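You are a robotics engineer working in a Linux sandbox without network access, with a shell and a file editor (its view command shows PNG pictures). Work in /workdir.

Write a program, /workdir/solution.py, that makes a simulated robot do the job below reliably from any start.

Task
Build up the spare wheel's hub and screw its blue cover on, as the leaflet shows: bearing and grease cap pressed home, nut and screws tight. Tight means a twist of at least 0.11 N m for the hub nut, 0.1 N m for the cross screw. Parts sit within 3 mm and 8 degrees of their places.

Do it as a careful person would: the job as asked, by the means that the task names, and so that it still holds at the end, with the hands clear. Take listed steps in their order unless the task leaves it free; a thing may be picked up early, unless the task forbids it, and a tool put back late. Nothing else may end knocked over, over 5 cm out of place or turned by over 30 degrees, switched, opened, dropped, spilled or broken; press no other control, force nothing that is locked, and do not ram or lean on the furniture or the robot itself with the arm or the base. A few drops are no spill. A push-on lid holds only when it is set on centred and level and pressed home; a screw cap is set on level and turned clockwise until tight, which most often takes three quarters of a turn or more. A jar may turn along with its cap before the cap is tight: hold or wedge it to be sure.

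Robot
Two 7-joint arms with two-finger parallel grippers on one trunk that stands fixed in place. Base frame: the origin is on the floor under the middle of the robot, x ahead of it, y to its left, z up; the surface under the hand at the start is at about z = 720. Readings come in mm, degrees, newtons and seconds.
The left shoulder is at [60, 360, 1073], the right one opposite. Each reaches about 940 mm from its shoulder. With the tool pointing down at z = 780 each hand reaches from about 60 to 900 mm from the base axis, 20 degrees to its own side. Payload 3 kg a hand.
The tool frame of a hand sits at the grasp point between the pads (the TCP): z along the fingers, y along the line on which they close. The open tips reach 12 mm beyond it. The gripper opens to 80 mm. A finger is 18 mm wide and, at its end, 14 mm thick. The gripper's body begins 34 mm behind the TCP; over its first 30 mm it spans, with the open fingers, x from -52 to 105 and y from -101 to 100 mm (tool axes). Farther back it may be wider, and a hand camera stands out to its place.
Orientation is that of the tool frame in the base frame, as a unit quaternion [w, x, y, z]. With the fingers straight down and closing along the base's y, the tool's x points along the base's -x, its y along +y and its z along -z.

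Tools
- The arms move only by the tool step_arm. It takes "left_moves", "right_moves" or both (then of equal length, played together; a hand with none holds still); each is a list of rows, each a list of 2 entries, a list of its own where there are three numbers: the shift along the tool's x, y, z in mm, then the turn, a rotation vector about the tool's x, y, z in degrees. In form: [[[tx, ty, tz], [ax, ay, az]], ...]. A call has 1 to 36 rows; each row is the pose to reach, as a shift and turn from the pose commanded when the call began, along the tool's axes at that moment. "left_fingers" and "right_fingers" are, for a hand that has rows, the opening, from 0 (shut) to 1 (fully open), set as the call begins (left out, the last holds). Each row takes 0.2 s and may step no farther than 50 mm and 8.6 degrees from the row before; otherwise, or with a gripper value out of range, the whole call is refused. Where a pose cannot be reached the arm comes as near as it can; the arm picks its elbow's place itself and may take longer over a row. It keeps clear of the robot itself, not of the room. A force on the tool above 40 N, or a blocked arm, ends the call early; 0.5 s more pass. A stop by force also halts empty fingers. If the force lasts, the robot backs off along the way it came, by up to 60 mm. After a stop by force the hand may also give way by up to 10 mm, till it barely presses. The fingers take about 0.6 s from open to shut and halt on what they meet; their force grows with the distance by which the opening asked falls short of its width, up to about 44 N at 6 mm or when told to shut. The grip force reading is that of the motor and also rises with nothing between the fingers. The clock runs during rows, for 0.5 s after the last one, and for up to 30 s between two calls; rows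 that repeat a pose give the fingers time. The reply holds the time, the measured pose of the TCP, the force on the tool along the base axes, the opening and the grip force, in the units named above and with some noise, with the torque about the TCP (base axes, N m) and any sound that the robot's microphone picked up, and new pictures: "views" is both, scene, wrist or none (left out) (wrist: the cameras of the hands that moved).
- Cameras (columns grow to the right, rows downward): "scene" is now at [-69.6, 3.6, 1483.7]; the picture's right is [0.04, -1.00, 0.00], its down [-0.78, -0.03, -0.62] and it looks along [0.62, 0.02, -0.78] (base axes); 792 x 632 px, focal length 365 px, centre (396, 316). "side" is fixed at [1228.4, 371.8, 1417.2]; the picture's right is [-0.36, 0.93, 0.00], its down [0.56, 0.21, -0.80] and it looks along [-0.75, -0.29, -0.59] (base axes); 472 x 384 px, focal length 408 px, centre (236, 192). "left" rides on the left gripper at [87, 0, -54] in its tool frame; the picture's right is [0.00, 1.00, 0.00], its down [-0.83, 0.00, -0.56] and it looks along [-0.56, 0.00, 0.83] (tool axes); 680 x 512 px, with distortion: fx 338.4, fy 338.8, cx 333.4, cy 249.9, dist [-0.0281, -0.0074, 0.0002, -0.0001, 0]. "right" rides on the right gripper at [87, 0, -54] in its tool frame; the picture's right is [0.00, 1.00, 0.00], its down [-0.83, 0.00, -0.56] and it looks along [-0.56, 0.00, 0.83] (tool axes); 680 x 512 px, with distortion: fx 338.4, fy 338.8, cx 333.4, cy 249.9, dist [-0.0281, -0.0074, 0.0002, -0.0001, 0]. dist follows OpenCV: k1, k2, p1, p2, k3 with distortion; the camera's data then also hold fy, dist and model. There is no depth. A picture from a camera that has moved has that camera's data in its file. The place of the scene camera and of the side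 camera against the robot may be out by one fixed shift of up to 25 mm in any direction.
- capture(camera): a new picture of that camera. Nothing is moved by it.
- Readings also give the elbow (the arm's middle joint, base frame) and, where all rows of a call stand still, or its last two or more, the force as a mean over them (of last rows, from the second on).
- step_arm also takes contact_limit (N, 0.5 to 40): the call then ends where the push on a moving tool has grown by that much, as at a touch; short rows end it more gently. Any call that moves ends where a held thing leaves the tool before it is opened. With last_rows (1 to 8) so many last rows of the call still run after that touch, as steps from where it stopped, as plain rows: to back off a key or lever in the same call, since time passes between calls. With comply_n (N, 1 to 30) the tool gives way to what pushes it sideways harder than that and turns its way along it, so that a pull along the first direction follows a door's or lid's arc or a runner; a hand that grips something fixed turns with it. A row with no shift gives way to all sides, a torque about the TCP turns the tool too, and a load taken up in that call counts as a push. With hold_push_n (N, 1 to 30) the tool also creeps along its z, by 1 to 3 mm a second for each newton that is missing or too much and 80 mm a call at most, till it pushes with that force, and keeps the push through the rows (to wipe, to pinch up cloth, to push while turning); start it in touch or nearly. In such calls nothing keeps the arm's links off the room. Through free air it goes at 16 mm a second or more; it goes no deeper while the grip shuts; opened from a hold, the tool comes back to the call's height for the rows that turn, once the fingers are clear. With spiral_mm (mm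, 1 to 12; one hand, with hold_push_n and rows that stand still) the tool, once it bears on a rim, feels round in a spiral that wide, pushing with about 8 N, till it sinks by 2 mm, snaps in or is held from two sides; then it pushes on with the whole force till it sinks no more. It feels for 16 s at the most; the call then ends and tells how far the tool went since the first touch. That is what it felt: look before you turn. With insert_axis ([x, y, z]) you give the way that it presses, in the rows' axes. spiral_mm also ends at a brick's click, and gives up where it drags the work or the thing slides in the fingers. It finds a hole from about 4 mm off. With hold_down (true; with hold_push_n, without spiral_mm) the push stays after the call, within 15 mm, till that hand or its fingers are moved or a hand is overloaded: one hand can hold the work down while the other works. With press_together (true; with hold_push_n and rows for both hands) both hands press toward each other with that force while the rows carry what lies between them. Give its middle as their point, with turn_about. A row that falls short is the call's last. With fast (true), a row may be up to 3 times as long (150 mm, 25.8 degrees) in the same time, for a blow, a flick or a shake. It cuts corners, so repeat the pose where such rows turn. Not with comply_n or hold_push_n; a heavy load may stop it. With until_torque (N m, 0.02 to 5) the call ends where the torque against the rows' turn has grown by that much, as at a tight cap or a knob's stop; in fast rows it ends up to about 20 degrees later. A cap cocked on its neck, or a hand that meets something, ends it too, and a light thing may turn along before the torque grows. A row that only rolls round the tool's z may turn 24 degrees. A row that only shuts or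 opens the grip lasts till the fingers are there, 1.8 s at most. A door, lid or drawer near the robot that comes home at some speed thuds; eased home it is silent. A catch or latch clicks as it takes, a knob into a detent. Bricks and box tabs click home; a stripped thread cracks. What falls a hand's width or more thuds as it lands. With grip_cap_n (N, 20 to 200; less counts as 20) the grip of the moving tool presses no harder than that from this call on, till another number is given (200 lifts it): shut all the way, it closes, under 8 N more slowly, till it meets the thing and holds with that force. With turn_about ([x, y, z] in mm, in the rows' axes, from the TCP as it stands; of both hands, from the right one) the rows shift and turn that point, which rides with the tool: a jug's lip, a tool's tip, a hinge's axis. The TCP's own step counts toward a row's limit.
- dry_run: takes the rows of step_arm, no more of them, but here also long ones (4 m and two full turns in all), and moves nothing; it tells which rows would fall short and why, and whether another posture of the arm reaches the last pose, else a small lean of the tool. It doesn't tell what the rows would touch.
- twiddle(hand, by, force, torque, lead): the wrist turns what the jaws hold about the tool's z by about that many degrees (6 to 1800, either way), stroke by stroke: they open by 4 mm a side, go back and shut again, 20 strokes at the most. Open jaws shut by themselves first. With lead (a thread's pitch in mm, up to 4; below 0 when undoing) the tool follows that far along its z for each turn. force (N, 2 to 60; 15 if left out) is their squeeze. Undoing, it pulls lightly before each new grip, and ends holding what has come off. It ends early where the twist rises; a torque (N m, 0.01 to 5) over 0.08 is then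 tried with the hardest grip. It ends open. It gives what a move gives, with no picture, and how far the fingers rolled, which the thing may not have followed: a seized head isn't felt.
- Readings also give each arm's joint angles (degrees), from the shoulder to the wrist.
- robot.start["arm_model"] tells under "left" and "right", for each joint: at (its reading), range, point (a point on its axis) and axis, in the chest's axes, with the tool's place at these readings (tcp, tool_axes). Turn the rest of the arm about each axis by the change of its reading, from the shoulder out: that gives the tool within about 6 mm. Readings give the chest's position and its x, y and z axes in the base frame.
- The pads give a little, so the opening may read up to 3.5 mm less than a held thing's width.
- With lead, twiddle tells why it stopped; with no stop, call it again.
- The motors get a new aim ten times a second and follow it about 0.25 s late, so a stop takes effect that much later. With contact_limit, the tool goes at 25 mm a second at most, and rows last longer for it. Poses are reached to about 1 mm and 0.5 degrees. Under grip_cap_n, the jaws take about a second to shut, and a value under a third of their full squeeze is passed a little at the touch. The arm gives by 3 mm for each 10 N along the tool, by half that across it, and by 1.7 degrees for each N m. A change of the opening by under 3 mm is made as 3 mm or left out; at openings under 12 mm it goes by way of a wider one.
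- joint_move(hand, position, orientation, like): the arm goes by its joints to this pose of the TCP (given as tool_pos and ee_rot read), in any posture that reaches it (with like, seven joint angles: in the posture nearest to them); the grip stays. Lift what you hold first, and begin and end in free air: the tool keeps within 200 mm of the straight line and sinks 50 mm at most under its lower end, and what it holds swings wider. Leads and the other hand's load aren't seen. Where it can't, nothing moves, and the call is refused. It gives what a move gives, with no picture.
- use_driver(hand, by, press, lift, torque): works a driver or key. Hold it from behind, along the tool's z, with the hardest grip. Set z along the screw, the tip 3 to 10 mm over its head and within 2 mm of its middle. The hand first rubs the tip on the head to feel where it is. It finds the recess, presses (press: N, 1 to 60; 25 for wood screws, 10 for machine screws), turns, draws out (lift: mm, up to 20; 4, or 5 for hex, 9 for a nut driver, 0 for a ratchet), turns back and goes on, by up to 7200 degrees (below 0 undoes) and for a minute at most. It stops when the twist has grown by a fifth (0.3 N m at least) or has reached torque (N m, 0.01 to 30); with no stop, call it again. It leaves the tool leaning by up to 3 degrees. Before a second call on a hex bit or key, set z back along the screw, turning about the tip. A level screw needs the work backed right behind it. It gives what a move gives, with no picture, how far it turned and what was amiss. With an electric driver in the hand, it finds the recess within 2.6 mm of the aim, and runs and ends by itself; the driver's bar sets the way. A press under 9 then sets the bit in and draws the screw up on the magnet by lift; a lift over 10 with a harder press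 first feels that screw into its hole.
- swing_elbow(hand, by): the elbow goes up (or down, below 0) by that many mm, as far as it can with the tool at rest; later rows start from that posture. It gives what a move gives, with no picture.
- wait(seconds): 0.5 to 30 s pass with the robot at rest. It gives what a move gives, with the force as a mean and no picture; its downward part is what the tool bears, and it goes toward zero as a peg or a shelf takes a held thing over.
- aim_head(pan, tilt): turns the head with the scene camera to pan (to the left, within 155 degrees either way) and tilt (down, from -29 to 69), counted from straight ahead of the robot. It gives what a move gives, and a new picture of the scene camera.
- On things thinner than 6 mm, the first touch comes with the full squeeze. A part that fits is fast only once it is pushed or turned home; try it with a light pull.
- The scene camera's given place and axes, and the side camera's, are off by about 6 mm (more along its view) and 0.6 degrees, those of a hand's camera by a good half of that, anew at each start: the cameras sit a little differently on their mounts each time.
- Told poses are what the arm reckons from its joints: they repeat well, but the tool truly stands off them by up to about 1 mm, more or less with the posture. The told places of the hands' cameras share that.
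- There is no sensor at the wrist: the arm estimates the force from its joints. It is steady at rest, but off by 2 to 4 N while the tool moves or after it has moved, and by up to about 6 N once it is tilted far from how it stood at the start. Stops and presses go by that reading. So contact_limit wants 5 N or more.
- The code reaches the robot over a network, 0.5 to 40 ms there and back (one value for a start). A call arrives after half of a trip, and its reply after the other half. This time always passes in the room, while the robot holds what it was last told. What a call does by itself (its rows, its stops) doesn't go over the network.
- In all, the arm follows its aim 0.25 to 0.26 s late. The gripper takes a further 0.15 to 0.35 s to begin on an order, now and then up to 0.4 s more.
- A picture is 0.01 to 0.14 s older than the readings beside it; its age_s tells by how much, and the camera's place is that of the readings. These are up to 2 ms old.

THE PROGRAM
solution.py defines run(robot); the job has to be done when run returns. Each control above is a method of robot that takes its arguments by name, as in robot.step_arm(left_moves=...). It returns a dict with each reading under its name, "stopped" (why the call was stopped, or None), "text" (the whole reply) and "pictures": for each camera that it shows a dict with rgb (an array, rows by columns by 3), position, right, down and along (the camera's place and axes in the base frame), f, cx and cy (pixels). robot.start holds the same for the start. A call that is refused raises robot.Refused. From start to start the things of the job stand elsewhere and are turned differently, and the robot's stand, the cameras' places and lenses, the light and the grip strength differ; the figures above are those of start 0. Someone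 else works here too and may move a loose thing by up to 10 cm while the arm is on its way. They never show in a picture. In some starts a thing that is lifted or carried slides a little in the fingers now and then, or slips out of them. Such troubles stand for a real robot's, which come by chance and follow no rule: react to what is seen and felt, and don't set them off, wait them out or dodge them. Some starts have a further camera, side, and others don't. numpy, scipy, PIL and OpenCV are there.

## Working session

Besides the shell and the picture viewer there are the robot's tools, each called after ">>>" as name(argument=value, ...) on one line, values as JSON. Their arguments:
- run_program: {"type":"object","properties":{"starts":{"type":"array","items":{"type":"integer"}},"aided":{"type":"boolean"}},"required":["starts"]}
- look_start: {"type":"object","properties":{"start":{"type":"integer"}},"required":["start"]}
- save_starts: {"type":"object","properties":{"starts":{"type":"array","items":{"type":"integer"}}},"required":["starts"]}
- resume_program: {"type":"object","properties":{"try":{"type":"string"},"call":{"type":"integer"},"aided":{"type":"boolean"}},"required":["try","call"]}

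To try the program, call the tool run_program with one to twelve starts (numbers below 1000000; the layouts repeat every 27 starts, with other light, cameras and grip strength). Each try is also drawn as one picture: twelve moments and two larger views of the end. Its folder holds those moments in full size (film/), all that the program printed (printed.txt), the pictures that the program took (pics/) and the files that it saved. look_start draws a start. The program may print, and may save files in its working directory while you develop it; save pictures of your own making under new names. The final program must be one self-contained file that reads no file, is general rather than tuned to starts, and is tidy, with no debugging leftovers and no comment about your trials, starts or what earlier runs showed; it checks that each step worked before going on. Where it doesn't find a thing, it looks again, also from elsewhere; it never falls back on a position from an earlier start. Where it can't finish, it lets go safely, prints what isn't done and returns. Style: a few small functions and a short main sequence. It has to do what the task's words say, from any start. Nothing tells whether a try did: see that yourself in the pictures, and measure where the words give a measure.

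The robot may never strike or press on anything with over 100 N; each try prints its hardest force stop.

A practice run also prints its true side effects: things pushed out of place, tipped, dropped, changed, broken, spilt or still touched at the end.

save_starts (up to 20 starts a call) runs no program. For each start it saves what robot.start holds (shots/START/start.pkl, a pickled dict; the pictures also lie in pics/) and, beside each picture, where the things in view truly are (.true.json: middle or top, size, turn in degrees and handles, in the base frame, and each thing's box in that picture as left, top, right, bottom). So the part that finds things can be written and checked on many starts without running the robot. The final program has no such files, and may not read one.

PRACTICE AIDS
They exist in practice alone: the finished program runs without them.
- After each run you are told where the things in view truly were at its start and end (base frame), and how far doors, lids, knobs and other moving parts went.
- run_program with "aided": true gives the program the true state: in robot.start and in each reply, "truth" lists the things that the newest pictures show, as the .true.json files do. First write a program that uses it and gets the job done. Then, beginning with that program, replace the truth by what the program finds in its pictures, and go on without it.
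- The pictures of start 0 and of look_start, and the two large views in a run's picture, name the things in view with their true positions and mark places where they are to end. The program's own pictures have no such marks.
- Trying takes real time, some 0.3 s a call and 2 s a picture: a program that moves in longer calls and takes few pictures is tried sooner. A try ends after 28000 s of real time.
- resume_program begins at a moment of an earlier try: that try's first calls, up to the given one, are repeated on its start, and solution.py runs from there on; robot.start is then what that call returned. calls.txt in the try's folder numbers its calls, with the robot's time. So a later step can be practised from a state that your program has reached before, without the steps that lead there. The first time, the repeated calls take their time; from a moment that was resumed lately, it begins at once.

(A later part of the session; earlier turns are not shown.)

```bash
cd /workdir; ls; ls src dev runs | head -150; wc -l src/*.py
```

```text
__pycache__
dev
pics
runs
shots
solution.py
src
start0
tbl.py
v
dev:
c1.py
c2.py
cal.pkl
cam.py
e1.py
e10.py
e11.py
e2.py
e3.py
e4.py
e5.py
e6.py
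e7.py
e8.py
e9.py
f1.py
f1.sh
fit0.py
kin.py
lib0.py
mk.sh
mont.py
off.py
p.sh
sub.py
t1.py
t2.py
t3.py
t4.py
t5.py
v1.py
v10.py
v2.py
v3.py
v4.py
v5.py
v6.py
v7.py
v8.py
v9.py
w1.py
w2.py
x1.py
x2.py
x3.py

runs:
003_start0
004_start0
005_start0
007_start0
008_start1
008_start20
008_start22
008_start4
008_start6
009_start7
010_start7
011_start7
012_start7
013_start7
014_start7
015_start7
016_start7
017_start7
018_start7
019_start7
020_start7
021_start7
022_start7
023_start7
024_start7
025_start7
026_start7
027_start7
028_start7
029_start7
030_start7
031_start7
032_start7
033_start7
034_start7
035_start0
035_start22
036_start1
036_start14
036_start17
036_start18
036_start19
036_start20
036_start21
036_start23
036_start3
036_start4
036_start6
036_start8
037_start7
038_start10
038_start7

src:
a_geometry.py
b_site.py
c_arm.py
d_parts.py
e_view.py
f_wheel.py
g_find.py
h_grasp.py
i_stock.py
j_fetch.py
k_hub.py
l_cover.py
m_screws.py
  129 src/a_geometry.py
   68 src/b_site.py
  150 src/c_arm.py
  103 src/d_parts.py
  134 src/e_view.py
   50 src/f_wheel.py
  202 src/g_find.py
   72 src/h_grasp.py
   62 src/i_stock.py
  107 src/j_fetch.py
   74 src/k_hub.py
   84 src/l_cover.py
   18 src/m_screws.py
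 1253 total
```

```bash
cd /workdir; cat src/a_geometry.py src/b_site.py src/c_arm.py
```

```text
"""Builds up the spare wheel's hub and screws its blue cover on. Units: mm, degrees, N, N m."""
import copy

import cv2
import numpy as np
from scipy.spatial.transform import Rotation as Rot

X, Y, Z = np.eye(3)


class GiveUp(Exception):
    """A step cannot be finished."""


class Retry(Exception):
    """A step went wrong in a way that a fresh look and another go may mend."""


# ---------------------------------------------------------------- geometry

def norm(v):
    return np.linalg.norm(v, axis=-1)


def unit(v):
    return v / (norm(v)[..., None] + 1e-12)


def dot(u, v):
    return np.sum(u * v, axis=-1)


def apply(R, v):
    return np.einsum('...ij,...j->...i', R, v)


def turn(axis, degrees):
    """Rotation matrices about a unit axis."""
    a = np.radians(degrees)[..., None, None]
    K = np.cross(np.eye(3), axis)
    return np.eye(3) + np.sin(a) * K + (1 - np.cos(a)) * (K @ K)


def angle(u, v):
    return np.degrees(np.arccos(np.clip(dot(unit(u), unit(v)), -1, 1)))


def angle_about(axis, u, v):
    """The turn about axis that takes u toward v."""
    return np.degrees(np.arctan2(dot(axis, np.cross(u, v)), dot(u, v) - dot(u, axis) * dot(v, axis)))


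def angle_for(axis, u, v, product, branch):
    """The turn of u about axis that gives it this dot product with v (nan if there is none)."""
    reach = norm(np.cross(axis, u)) * norm(np.cross(axis, v))
    cosine = (product - dot(u, axis) * dot(v, axis)) / (reach + 1e-12)
    return angle_about(axis, u, v) + branch * np.degrees(np.arccos(np.where(np.abs(cosine) <= 1, cosine, np.nan)))


def facing(yaw=0., pitch=0., roll=0.):
    """Tool axes. At zero the fingers point down with the camera behind them; pitch lowers the camera."""
    return turn(Z, yaw) @ np.diag([-1., 1., -1.]) @ turn(Y, -pitch) @ turn(X, roll)


def across(axis):
    """Two unit vectors square to an axis and to each other."""
    u = unit(np.cross(Y if abs(axis[1]) < .9 else X, axis))
    return u, np.cross(axis, u)


def grid(xs, ys, zs):
    return np.stack(np.meshgrid(xs, ys, zs, indexing='ij'), -1).reshape(-1, 3).astype(float)


def cylinder_distance(points, centre, axis, radius, half):
    along = (points - centre) @ axis
    side = np.sqrt(np.maximum(dot(points - centre, points - centre) - along ** 2, 0)) - radius
    end = np.abs(along) - half
    return np.hypot(np.maximum(side, 0), np.maximum(end, 0)) + np.minimum(np.maximum(side, end), 0)


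def box_distance(points, low, high):
    out = np.maximum(np.asarray(low) - points, points - high)
    return norm(np.maximum(out, 0)) + np.minimum(out.max(-1), 0)


class Chain:
    """Kinematics of one arm."""

    def __init__(self, model, chest, chest_axes):
        self.at = np.array(model['at'])
        self.low, self.high = np.array(model['range']).T
        self.points = chest + np.array(model['point']) @ chest_axes
        self.axes = unit(np.array(model['axis']) @ chest_axes)
        self.tcp = chest + np.array(model['tcp']) @ chest_axes
        self.tool = Rot.from_matrix((np.array(model['tool_axes']) @ chest_axes).T).as_matrix()

    def forward(self, q):
        """For rows of joint angles: the TCP, the tool's axes, and each joint's point and axis."""
        R, shift, points, axes = np.tile(np.eye(3), (len(q), 1, 1)), np.zeros(3), [], []
        for point, axis, change in zip(self.points, self.axes, (q - self.at).T):
            points.append(R @ point + shift)
            axes.append(R @ axis)
            R = R @ turn(axis, change)
            shift = points[-1] - R @ point
        return R @ self.tcp + shift, R @ self.tool, points, axes

    def inverse(self, p, R):
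        """Rows of joint angles that reach a pose, one for each sampled angle of the last joint and each branch."""
        a, (shoulder, elbow, wrist, flange) = self.axes, self.points[[0, 3, 5, 6]]
        last, wrist_branch, shoulder_branch = grid(np.arange(self.low[6], self.high[6], 1.5), (1, -1), (1, -1)).T
        d = np.zeros((7, len(last)))
        d[6] = last - self.at[6]
        hand = R @ self.tool.T
        link = hand @ turn(a[6], -d[6])
        back = shoulder - (p + hand @ (flange - self.tcp) + link @ (wrist - flange))
        upper, lower = shoulder - elbow, wrist - elbow
        product = (upper @ upper + lower @ lower - dot(back, back)) / 2
        d[3] = angle_for(a[3], lower, upper, product, -np.sign(angle_about(a[3], lower, upper)))
        seen, wanted = apply(link.swapaxes(1, 2), back), turn(a[3], -d[3]) @ upper - lower
        d[5] = angle_for(a[5], seen, a[4], wanted @ a[4], wrist_branch)
        d[4] = angle_about(a[4], apply(turn(a[5], d[5]), seen), wanted)
        arm = link @ turn(a[5], -d[5]) @ turn(a[4], -d[4]) @ turn(a[3], -d[3])
        d[1] = angle_for(a[1], a[2], a[0], arm @ a[2] @ a[0], shoulder_branch)
        d[0] = angle_about(a[0], turn(a[1], d[1]) @ a[2], arm @ a[2])
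        d[2] = angle_about(a[2], a[1], turn(a[1], -d[1]) @ turn(a[0], -d[0]) @ arm @ a[1])
        middle = (self.low + self.high) / 2
        q = (self.at + d.T - middle + 180) % 360 - 180 + middle
        return q[((q > self.low) & (q < self.high)).all(1)]


# ---------------------------------------------------------------- the fixture and the hand

TABLE = 720.
BOARD = TABLE + 12
DISC = BOARD + 46                     # the wheel's floor, round the hub
BOARD_END, BOARD_SIDE, WALL = 230., 460., 485.
STANDS = [(-5., 274. + 47 * i) for i in range(4)]
POSTS = [(73.5 * sx, 73.5 * sy) for sx, sy in ((1, -1), (1, 1), (-1, -1), (-1, 1))]
PEG = (125., 280.)
CAMERA, SIGHT = np.array([87., 0, -54]), np.array([-.5627, 0, .8266])
TIP = 12.


class Site:
    """The wheel on its board and what stands round it. Its axes: x away from the robot, y toward the wall."""

    def __init__(self, centre, yaw=0.):
        self.origin, self.yaw, self.axes = centre - DISC * Z, yaw, turn(Z, yaw)
        self.wall = WALL
        self.parts, self.wood, self.surveys = [], None, 0
        self.unfitted = {kind: kind.count for kind in (BEARING, SPACER, SEAL, WASHER, NUT, CAP, BUSH, SCREW)}

    def at(self, x, y, z):
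        return self.origin + self.axes @ [x, y, z]

    def local(self, p):
        return (p - self.origin) @ self.axes

    def ground(self, p):
        p = self.local(p)
        return np.where((p[..., 0] < BOARD_END) & (p[..., 1] < BOARD_SIDE), BOARD, TABLE)

    def floor_distance(self, points):
        p = self.local(points)
        return np.minimum(p[..., 2] - TABLE, box_distance(p, (-300, -500, 0), (BOARD_END, BOARD_SIDE, BOARD)))

    def distance(self, points):
        """How far points are from everything upright that stays where it is."""
        p = self.local(points)
        r, z = norm(p[..., :2]), p[..., 2]
        tyre = box_distance(np.stack([r, z], -1), (143, 0), (197, DISC + 28)) - 20
        rim = box_distance(np.stack([r, z], -1), (124, 0), (150, DISC + 46))
        leaflet = box_distance((p - (240, 0, TABLE)) @ turn(Y, 30.), (-5, -275, 0), (150, 165, 320))
        near = [self.wall - p[..., 1], tyre, rim, leaflet]
        near += [cylinder_distance(p, np.array([x, y, BOARD]), Z, 9, 8) for x, y in STANDS]
        near += [cylinder_distance(p, np.array([x, y, DISC]), Z, 11, 34) for x, y in POSTS]
        near.append(cylinder_distance(p, np.array([*PEG, BOARD]), Z, 8, 10))
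        return np.min(near, axis=0)


def finger_points(gap):
    """Points on the finger whose pad stands gap to the tool's +y side (below 0: the other finger)."""
    tip = grid(np.linspace(-9, 9, 5), np.linspace(0, 14, 4), (TIP, 6, -1, -9))
    stem = grid((-10.5, 0, 10.5), (3, 24), (-20, -30))
    return (np.r_[tip, stem] + abs(gap) * Y) * [1, np.sign(gap), 1]


BODY = np.r_[grid((-22, 22), np.linspace(-101, 101, 15), (-34,)), grid((0,), np.linspace(-101, 101, 15), (-34,)),
             grid((-32, 32), (-101, -50, 50, 101), (-70, -100)), grid((0,), (-112, 112), (-105,)),
             grid((-52, -38), (-12, 0, 12), (-45, -75)), grid((-66,), (-66, 66), (-115, -150)),
             grid((45, 62, 80, 96), (-15, 0, 15), (-49,)), grid((109,), (-15, 0, 15), (-69,))]


def hand_points(p, R, opening):
    points = np.r_[finger_points(opening / 2 + .01), finger_points(-opening / 2 - .01), BODY]
    return p[..., None, :] + points @ R.swapaxes(-1, -2)


# ---------------------------------------------------------------- moving an arm

class Arm:
    """One arm. Every move is reckoned from the pose that was last measured."""

    def __init__(self, robot, side):
        self.robot, self.side, self.site, self.mount = robot, side, None, np.zeros(6)
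        start = robot.start
        self.chain = Chain(start['arm_model'][side], np.array(start['chest position']), np.array(start['chest axes']))
        self.held = None
        self.read(start)

    def read(self, reply):
        def value(name):
            return np.array(reply[f'{self.side}_{name}'], float)
        self.reply, self.stopped = reply, reply.get('stopped')
        self.p, self.R = value('tool_pos'), Rot.from_quat(np.roll(value('ee_rot'), -1)).as_matrix()
        self.q, self.force, self.moment = value('joint angles'), value('force'), value('moment')
        self.opening = float(value('opening'))
        if self.held and self.opening < self.held.least:
            self.held = None
            raise Retry('a part slipped out')

    def rows(self, rows, opening=None, **options):
        if opening is not None:
            options[self.side + '_fingers'] = float(np.clip(opening / 80, 0, 1))
        self.read(self.robot.step_arm(**{self.side + '_moves': np.array(rows, float).tolist()}, **options))

    def hold(self, rows=1, **options):
        self.rows(np.zeros((rows, 2, 3)), **options)

    def move(self, p, R=None, step=45., **options):
        """A straight move. Tells whether it ran to its end."""
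        R = self.R if R is None else R
        change = np.array([(p - self.p) @ self.R, Rot.from_matrix(self.R.T @ R).as_rotvec(degrees=True)])
        count = int(np.ceil(max(norm(change[0]) / step, norm(change[1]) / 8.4, 1)))
        self.rows([change * (i + 1) / count for i in range(min(count, 36))], **options)
        if count > 36 and not self.stopped:
            return self.move(p, R, step, **options)
        return not self.stopped

    def settle(self, p, R, within=.45):
        """Creeps to a pose: the joints stick, so a move may end up to a millimetre off."""
        for _ in range(4):
            if norm(p - self.p) > within:
                self.move(self.p + .8 * (p - self.p), R)

    def spin(self, degrees, lead_in=0, step=24., **options):
        """Rolls the tool about its z, after lead_in rows that leave the fingers time."""
        count = int(np.ceil(abs(degrees) / (step - .1)))
        shares = np.r_[np.zeros(lead_in), np.arange(1, count + 1) / count, 1]
        self.rows([[np.zeros(3), Z * degrees * share] for share in shares], **options)

    def link_clearance(self, q):
        _, _, points, axes = self.chain.forward(q)
        outward = axes[5] * (1 if self.side == 'left' else -1)
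        balls = [points[3] + 60 * axes[3], points[3] - 60 * axes[3], points[5] + 30 * outward,
                 points[5] - 75 * outward, (points[3] + points[5]) / 2, points[6], points[6] + 40 * axes[6]]
        balls = np.array(balls)
        return np.minimum(self.site.distance(balls), self.site.floor_distance(balls)).min(0) - 57

    def postures(self, p, R):
        """Joint angles that reach a pose clear of the room, the best first, and what they cost."""
        q = self.chain.inverse(p, R)
        margin = np.minimum(q - self.chain.low, self.chain.high - q)
        q, margin = q[margin.min(1) > 4], margin[margin.min(1) > 4]
        if not len(q):
            return q, np.zeros(0)
        clear = self.link_clearance(q)
        shoulder, _, _, elbow, _, wrist, _ = self.chain.forward(q)[2]
        swing = angle_about(unit(wrist - shoulder), Z, elbow - shoulder)
        cost = ((np.maximum(25 - margin, 0) / 15) ** 2).sum(1) + (np.maximum(50 - clear, 0) / 25) ** 2
        cost += (swing / 30) ** 2 + (q[:, 2] / 45) ** 2 + (q[:, 4] / 120) ** 2 + np.exp(-(q[:, 5] / 10) ** 2)
        order = [i for i in np.argsort(cost) if clear[i] > 12 and abs(swing[i]) < 60 and abs(q[i, 2]) < 75]
        return q[order], cost[order]

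    def effort(self, p, R):
        costs = self.postures(p, R)[1]
        return costs[0] if len(costs) else np.inf

    def way_is_free(self, first, last):
        """Whether the joints can go straight from one posture to another."""
        q = np.linspace(first, last, 24)
        p, R, _, _ = self.chain.forward(q)
        hand = hand_points(p, R, self.opening)
        near = np.minimum(self.site.distance(hand), self.site.floor_distance(hand) - 25).min(1)
        for part in self.site.parts:
            near = np.minimum(near, part.distance(hand).min(1))
        near = np.minimum(near, self.link_clearance(q))
        rise = 2.5 * np.minimum(np.arange(24), np.arange(24)[::-1])
        needed = np.minimum(25, min(near[0], near[-1]) - 2 + rise)
        stray = norm(np.cross(p - p[0], unit(p[-1] - p[0]))).max()
        return (near >= needed).all() and stray < 160 and p[:, 2].min() > min(p[0, 2], p[-1, 2]) - 35

    def by_joints(self, q, p=None, R=None):
        if p is None:
            p, R = (value[0] for value in self.chain.forward(q[None])[:2])
        orientation = np.roll(Rot.from_matrix(R).as_quat(), 1).tolist()
        try:
            self.read(self.robot.joint_move(hand=self.side, position=p.tolist(), orientation=orientation,
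                                            like=q.tolist()))
        except self.robot.Refused:
            return False
        return not self.stopped

    def detours(self, p, R):
        """Postures to pass through where the straight way to a pose is not free."""
        for rise, retreat in ((60, 0), (60, 60), (130, 60), (130, 150)):
            for place, axes in (((self.p + p) / 2, None), (p, R), (self.p, self.R), (self.site.at(30, 130, 0), None)):
                top = max(self.p[2], p[2]) + rise
                place = np.r_[place[:2], min(top, 1080)] - retreat * self.site.axes[:, 1]
                yield from self.postures(place, facing() if axes is None else axes)[0][:1]

    def travel(self, p, R):
        """Goes through free air to a pose, in a good posture. Tells whether it got there."""
        for q in self.postures(p, R)[0][:16:5]:
            if not self.way_is_free(self.q, q):
                via = next((v for v in self.detours(p, R) if self.way_is_free(self.q, v) and self.way_is_free(v, q)), None)
                if via is None or not self.by_joints(via):
                    continue
            if self.by_joints(q, p, R):
                return True
        return False

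    def look(self):
        return View(self.robot.capture(camera=self.side)['pictures'][self.side], self.mount, self.opening)

    def look_at(self, target, distance, choices):
        """A picture of a point, with the first of these tool orientations that can be reached; else None."""
        for R in choices:
            p = target - R @ (CAMERA + SIGHT * distance)
            if min(room(self.site, p, R, self.opening, self.site.parts)) > 12 and self.travel(p, R):
                return self.look()

    def go(self, p, R):
        if not self.travel(p, R):
            raise Retry(f'the {self.side} arm found no way')

    def feel(self, p, step=2., force=6.):
        """A slow move that ends at a touch. Tells whether there was one."""
        return not self.move(p, step=step, contact_limit=force)

    def grip(self, force=200):
        self.hold(3, opening=0, grip_cap_n=force)

    def release(self, opening):
        self.held = None
        self.hold(3, opening=opening)
```

```bash
cd /workdir; cat src/d_parts.py src/e_view.py src/f_wheel.py
```

```text
# ---------------------------------------------------------------- the parts

class Kind:
    """A part's shape, as cylinders (radius, from, to) along its axis with the one to hold first, and its colour."""

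    def __init__(self, name, colour, bodies, bore=0., bevel=.3, soft=False, count=1):
        self.name, self.colour, self.bodies, self.bore, self.count = name, colour, bodies, bore, count
        self.radius, self.half, self.bevel, self.two_sided = bodies[0][0], bodies[0][2], bevel, bore > 0
        self.soft, self.extent = soft, np.abs(bodies).max()


BEARING = Kind('bearing', 'red', [(16, -5, 5)], bore=6)
SPACER = Kind('spacer', 'grey', [(10, -5, 5)], bore=6.3)
SEAL = Kind('dust seal', 'orange', [(17, -3.5, 3.5)], bore=10.5, soft=True)
WASHER = Kind('washer', 'grey', [(12, -1, 1)], bore=6.3)
NUT = Kind('hub nut', 'gold', [(10.3, -5, 5)], bore=6)
CAP = Kind('grease cap', 'grey', [(25.3, -19.5, 19.2)], bevel=1.3)
BUSH = Kind('rubber bush', 'black', [(8, -5, 5)], bore=3.6, bevel=.6, soft=True, count=4)
SCREW = Kind('screw', 'steel', [(5.3, 7, 11), (2.7, -11, 7)], count=4)
DRIVER = Kind('screwdriver', 'gold', [(13.5, -11.5, 11.5), (16.8, 30, 85), (3, -112, -11.5)])
COVER = Kind('cover', 'blue', [(23, 15, 30), (132, -2, 8)])
BLADE_TIP, HANDLE_END = -114.5, 89.5         # along the screwdriver, from the middle of its yellow collar


class Part:
    """A part where it was seen. axis points to its top; level is its height if it sits on a peg, stand or seat."""

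    def __init__(self, kind, centre, axis=Z, score=1., level=None, views=()):
        self.kind, self.centre, self.axis, self.score, self.level = kind, centre, axis, score, level
        self.views = list(views)
        if kind.two_sided and self.axis[2] < 0:
            self.axis = -self.axis

    @property
    def tilt(self):
        return angle(self.axis, Z)

    def distance(self, points):
        return np.min([cylinder_distance(points, self.centre + self.axis * (a + b) / 2, self.axis, r, (b - a) / 2)
                       for r, a, b in self.kind.bodies], axis=0)

    def skin(self):
        return self.centre + skin(self.kind, self.axis[None])[0]

    def depth(self, way=Z):
        """How far the part reaches from its centre against a direction."""
        c = self.axis @ way
        return max(r * np.sqrt(max(1 - c * c, 0)) - min(a * c, b * c) for r, a, b in self.kind.bodies)


def spokes(axes, toward, count):
    """For rows of axes: count radial directions round each, the first as near to toward as can be."""
    u = unit(toward + [1e-4, 2e-4, 0] - axes * dot(toward, axes)[:, None])
    a = np.arange(count)[:, None] * 2 * np.pi / count
    return u[:, None] * np.cos(a) + np.cross(axes, u)[:, None] * np.sin(a)


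def skin(kind, axes):
    """For rows of axes: points all over a part, from its centre."""
    rays, rings = spokes(axes, -Z, 12), []
    for r, a, b in kind.bodies:
        rings += [(r, h) for h in np.linspace(a, b, 2 + int((b - a) / 5))] + [(.55 * r, a), (.55 * r, b)]
    return np.concatenate([rays * r + axes[:, None] * h for r, h in rings], 1)


def outline(kind, centres, axes, eye):
    """For rows of poses: points on the edges that an eye sees of a part, and the pieces of edge they stand for."""
    rays, up = spokes(axes, eye - centres, 16), axes[:, None]
    near, along = (dot(eye - centres, axes) > 0)[:, None, None], np.roll(rays, -4, 1) * np.pi / 8
    front = [13, 14, 15, 0, 1, 2, 3]
    r, a, b = kind.bodies[0]
    curves = [(rays * (r - kind.bevel) + up * np.where(near, b, a), along * r),
              (rays[:, front] * r + up * np.where(near, a, b), along[:, front] * r)]
    if kind.bore:
        curves.append((rays * kind.bore + up * np.where(near, b, a), along * kind.bore))
    for r, a, b in kind.bodies:
        count = max(3, int((b - a) / 9))
        heights = np.linspace(a, b, 2 * count + 1)[1::2].repeat(2)[:, None]
        curves.append((rays[:, [4, 12] * count] * r + up * heights, up.repeat(2 * count, 1) * (b - a) / count))
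    if kind is SCREW:
        curves.append((rays[:, ::4] * r + up * a, along[:, ::4] * r * 2))
    points, pieces = (np.concatenate(column, 1) for column in zip(*curves))
    return points + centres[:, None], pieces


def surface(kind, centres, axes, eye):
    """For rows of poses: points that an eye sees inside a part, and points that it sees just beside it."""
    rays, up = spokes(axes, eye - centres, 16), axes[:, None]
    near = np.sign(dot(eye - centres, axes))[:, None, None]
    r, a, b = kind.bodies[0]
    ends = near * np.array([-1] * 4 + [0] + [1] * 7 + [0] + [-1] * 3)[:, None]
    inside, beside = ([rays * (r + grow) + up * ((a + b) / 2 + ends * ((b - a) / 2 + grow))] for grow in (-1.4, 1.4))
    if kind is BEARING:
        inside = [rays * (r + kind.bore) / 2 + up * near * b]
    if kind is SCREW:
        r, a, b = kind.bodies[1]
        heights = np.linspace(a + 1, b - 1, 8)[:, None]
        inside = [inside[0][:, ::2]] + [rays[:, [4, 12] * 4] * r * share + up * heights for share in (0, .5)]
        beside = [rays[:, [4, 12] * 4] * (r + 2.2) + up * (heights - 1.5), up * (a - 2.5), up * (kind.half + 2.5),
                  rays[:, [4, 12]] * (kind.radius + 2) + up * (kind.half - 2)]
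    return (np.concatenate(points, 1) + centres[:, None] for points in (inside, beside))


# ---------------------------------------------------------------- pictures

def sample(image, px):
    """Values of an image at pixels, which are complex numbers: column + i row."""
    flat = np.ascontiguousarray(px, np.complex64).reshape(-1)
    padded = np.resize(flat, (len(flat) // 1024 + 1, 1024))
    values = cv2.remap(image, padded.view(np.float32).reshape(-1, 1024, 2), None, cv2.INTER_LINEAR)
    return values.reshape(-1, *image.shape[2:])[:len(flat)].reshape(px.shape + image.shape[2:])


def blurred(image, sigma):
    return cv2.GaussianBlur(image, (0, 0), sigma)


class View:
    """A picture and the camera that took it. mount is the camera's error: a shift and a turn in its own axes."""

    def __init__(self, picture, mount=np.zeros(6), opening=None):
        self.picture, self.maps, self.muted = picture, {}, 0
        self.log = blurred(np.log(picture['rgb'].astype(np.float32) + 12), .7)
        self.told = Rot.from_matrix(np.array([picture['right'], picture['down'], picture['along']])).as_matrix()
        self.free = np.ones(self.log.shape[:2], np.float32)
        self.remount(mount)
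        for gap in (opening / 2 + .01, -opening / 2 - .01) if opening is not None else ():
            finger = np.r_[finger_points(gap), finger_points(gap)[-12:] - 18 * Z]
            self.hide(picture['position'] + (finger - CAMERA) @ np.c_[Y, np.cross(SIGHT, Y), SIGHT] @ self.told)

    def remount(self, mount):
        self.eye = self.picture['position'] + mount[:3] @ self.told
        self.axes = Rot.from_rotvec(mount[3:], degrees=True).as_matrix() @ self.told

    def project(self, points):
        q, camera = (points - self.eye) @ self.axes.T, self.picture
        u = (q[..., 0] + 1j * q[..., 1]) / np.maximum(q[..., 2], 1)
        r2, k = np.minimum(u.real ** 2 + u.imag ** 2, 3), camera.get('dist', (0, 0))
        u = u * (1 + r2 * (k[0] + r2 * k[1]))
        return u.real * camera['f'] + camera['cx'] + 1j * (u.imag * camera.get('fy', camera['f']) + camera['cy'])

    def hide(self, points, margin=7):
        px = self.project(points)
        hull = cv2.convexHull(np.c_[px.real, px.imag].clip(-3000, 3000).astype(np.int32))
        cv2.fillConvexPoly(self.free, hull, 0)
        cv2.polylines(self.free, [hull], True, 0, 2 * margin)

    def without(self, parts):
        view = copy.copy(self)
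        view.free = self.free.copy()
        for part in parts:
            view.hide(part.skin(), 2)
        return view

    def shows(self, points):
        return sample(self.free, self.project(points))

    def cached(self, key, make):
        if key not in self.maps:
            self.maps[key] = make()
        return self.maps[key]

    def edge_field(self, blur):
        """At each pixel, the doubled direction across the edge there, of length 1 for a clear edge."""
        def sharp():
            g = cv2.Sobel(self.log, -1, 1, 0, scale=1 / 8) + 1j * cv2.Sobel(self.log, -1, 0, 1, scale=1 / 8)
            field = (g * g).sum(2) / ((np.abs(g) ** 2).sum(2) + .07 ** 2) * (1 - self.muted)
            return np.dstack([field.real, field.imag]).astype(np.float32)
        return self.cached(('edges', blur), (lambda: blurred(self.edge_field(0), blur)) if blur else sharp)

    def agreement(self, px, tangents, blur):
        """From -1 to 1: how well the picture's edges run along these tangents."""
        field, double = sample(self.edge_field(blur), px), tangents * tangents
        return -(field[..., 0] * double.real + field[..., 1] * double.imag) / (np.abs(double) + 1e-9) * sample(self.free, px)

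    def nearest_edges(self, points, tangents, reach):
        """For points on a curve: the nearest edge across it, the normal there, and a weight."""
        px = self.project(points)
        along = self.project(points + .1 * tangents) - px
        along /= np.abs(along) + 1e-12
        steps = np.arange(-reach - 1, reach + 1.01, .5)
        line = px[:, None] + 1j * along[:, None] * steps
        profile = sum(sample(self.log, line + along[:, None] * shift) for shift in (-1.2, 0, 1.2)) / 3
        slope, steps = norm(profile[:, 2:] - profile[:, :-2]), steps[2:-2]
        before, here, after = slope[:, :-2], slope[:, 1:-1], slope[:, 2:]
        peak = (here >= before) & (here >= after)
        best = np.arange(len(px)), (np.sqrt(here) * peak * np.exp(-.5 * (steps / reach) ** 2)).argmax(1)
        a, b, c = before[best], here[best], after[best]
        shift = steps[best[1]] + .25 * np.clip((a - c) / (a - 2 * b + c - 1e-9), -2, 2)
        inside = sample(self.free, line).min(1) > .99
        return px + 1j * along * shift, 1j * along, np.clip(b / .15, 0, 1) * peak[best] * inside


def circle(centre, radius, count, axis=Z):
    """Points on a circle and its tangents there."""
    u, v = across(axis)
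    a = np.arange(count)[:, None] * 2 * np.pi / count
    return centre + radius * (u * np.cos(a) + v * np.sin(a)), v * np.cos(a) - u * np.sin(a)


def segment(first, last, count):
    return np.linspace(first, last, count), np.tile(unit(last - first), (count, 1))


def joined(curves):
    return tuple(np.concatenate(column) for column in zip(*curves))


def fit(views, model, start, spread, reaches):
    """Lays the curves model(x, view) on the pictures' edges. Returns x and the share of them that found one."""
    x, spread = np.array(start, float), np.array(spread, float)
    for reach in reaches:
        edges, normals, weights = joined([view.nearest_edges(*model(x, view), reach) for view in views])

        def misses(y):
            px = np.concatenate([view.project(model(y, view)[0]) for view in views])
            return ((px - edges) * normals.conj()).real
        miss = misses(x)
        slopes = np.stack([(misses(x + d) - miss) / 1e-3 for d in np.eye(len(x)) * 1e-3], 1)
        change = np.zeros(len(x))
        for _ in range(6):
            w = weights / (1 + ((miss + slopes @ change) / (.2 * reach)) ** 2)
            change = np.linalg.solve(slopes.T @ (slopes * w[:, None]) + np.diag(spread ** -2),
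                                     -slopes.T @ (w * miss) - (x - start) / spread ** 2)
        x = x + change
    shown = sum(view.shows(model(x, view)[0]).sum() for view in views)
    return x, ((np.abs(misses(x)) < .8) & (weights > .3)).sum() / (shown + 10)


def best_shift(view, curves, shifts, blur):
    """The shift that lays the curves best on the picture's edges, and how well."""
    points, tangents = curves
    px = view.project(points + shifts[:, None])
    scores = view.agreement(px, view.project(points + tangents + shifts[:, None]) - px, blur).mean(1)
    return shifts[scores.argmax()], scores.max()


# ---------------------------------------------------------------- finding the wheel

RINGS = ((75.8, 0.), (123.8, 31.), (138.9, 44.7))     # radius and height of the wheel's sharp circles


def wheel_rings(centre, count=90):
    return joined([circle(centre + height * Z, radius, count) for radius, height in RINGS])


def find_wheel(view):
    """The middle of the wheel's floor in one picture, and how well it matches."""
    rings = wheel_rings(np.zeros(3), 24)
    centre, _ = best_shift(view, rings, grid(np.arange(300, 760, 4), np.arange(-120, 360, 4), (DISC,)), 1.5)
    return best_shift(view, wheel_rings(np.zeros(3)), centre + grid(*[np.arange(-6, 7)] * 2, (-4, 0, 4)), 1)


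def wheel_model(x, view):
    """x: the camera's mount, the middle of the wheel's floor and its turn."""
    view.remount(x[:6])
    holes = [circle(x[6:9] + turn(Z, x[9]) @ [*post, 31.3], 2.9, 12) for post in POSTS]
    return joined([wheel_rings(x[6:9])] + holes)


def calibrate(views, centre):
    """The camera's mount, the wheel's middle and turn from pictures of the bare wheel, and how well they fit."""
    x = np.r_[np.zeros(6), centre, 0]
    spread = np.array([3, 3, 4, .4, .4, .4, 5, 5, .1, .05])
    x, _ = fit(views, lambda y, view: tuple(part[:90] for part in wheel_model(y, view)), x, spread, (12, 12, 8))
    return fit(views, wheel_model, x, spread, (5, 4, 3, 2, 2))


def learn_site(arm, centre):
    """Looks at the bare wheel from four sides, to learn where it stands and how the hand's camera sits."""
    side = 1 if arm.side == 'left' else -1
    for attempt in range(3):
        arm.site, views = Site(centre), []
        for distance, yaw, pitch in ((270, 0, -25), (200, 30, -10), (200, -70, -15), (200, -140, 0)):
            choices = [facing(side * (yaw + 12 * attempt + change), pitch) for change in (0, 25, -25)]
            view = arm.look_at(centre + 12 * Z, distance, choices)
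            if view and not views:
                centre[:2] = find_wheel(view)[0][:2]
            views += [view] if view else []
        if len(views) > 2:
            x, share = calibrate(views, centre)
            if share > .6:
                arm.mount, arm.site = x[:6], Site(x[6:9], x[9])
                return
    raise GiveUp('the wheel could not be measured')
```

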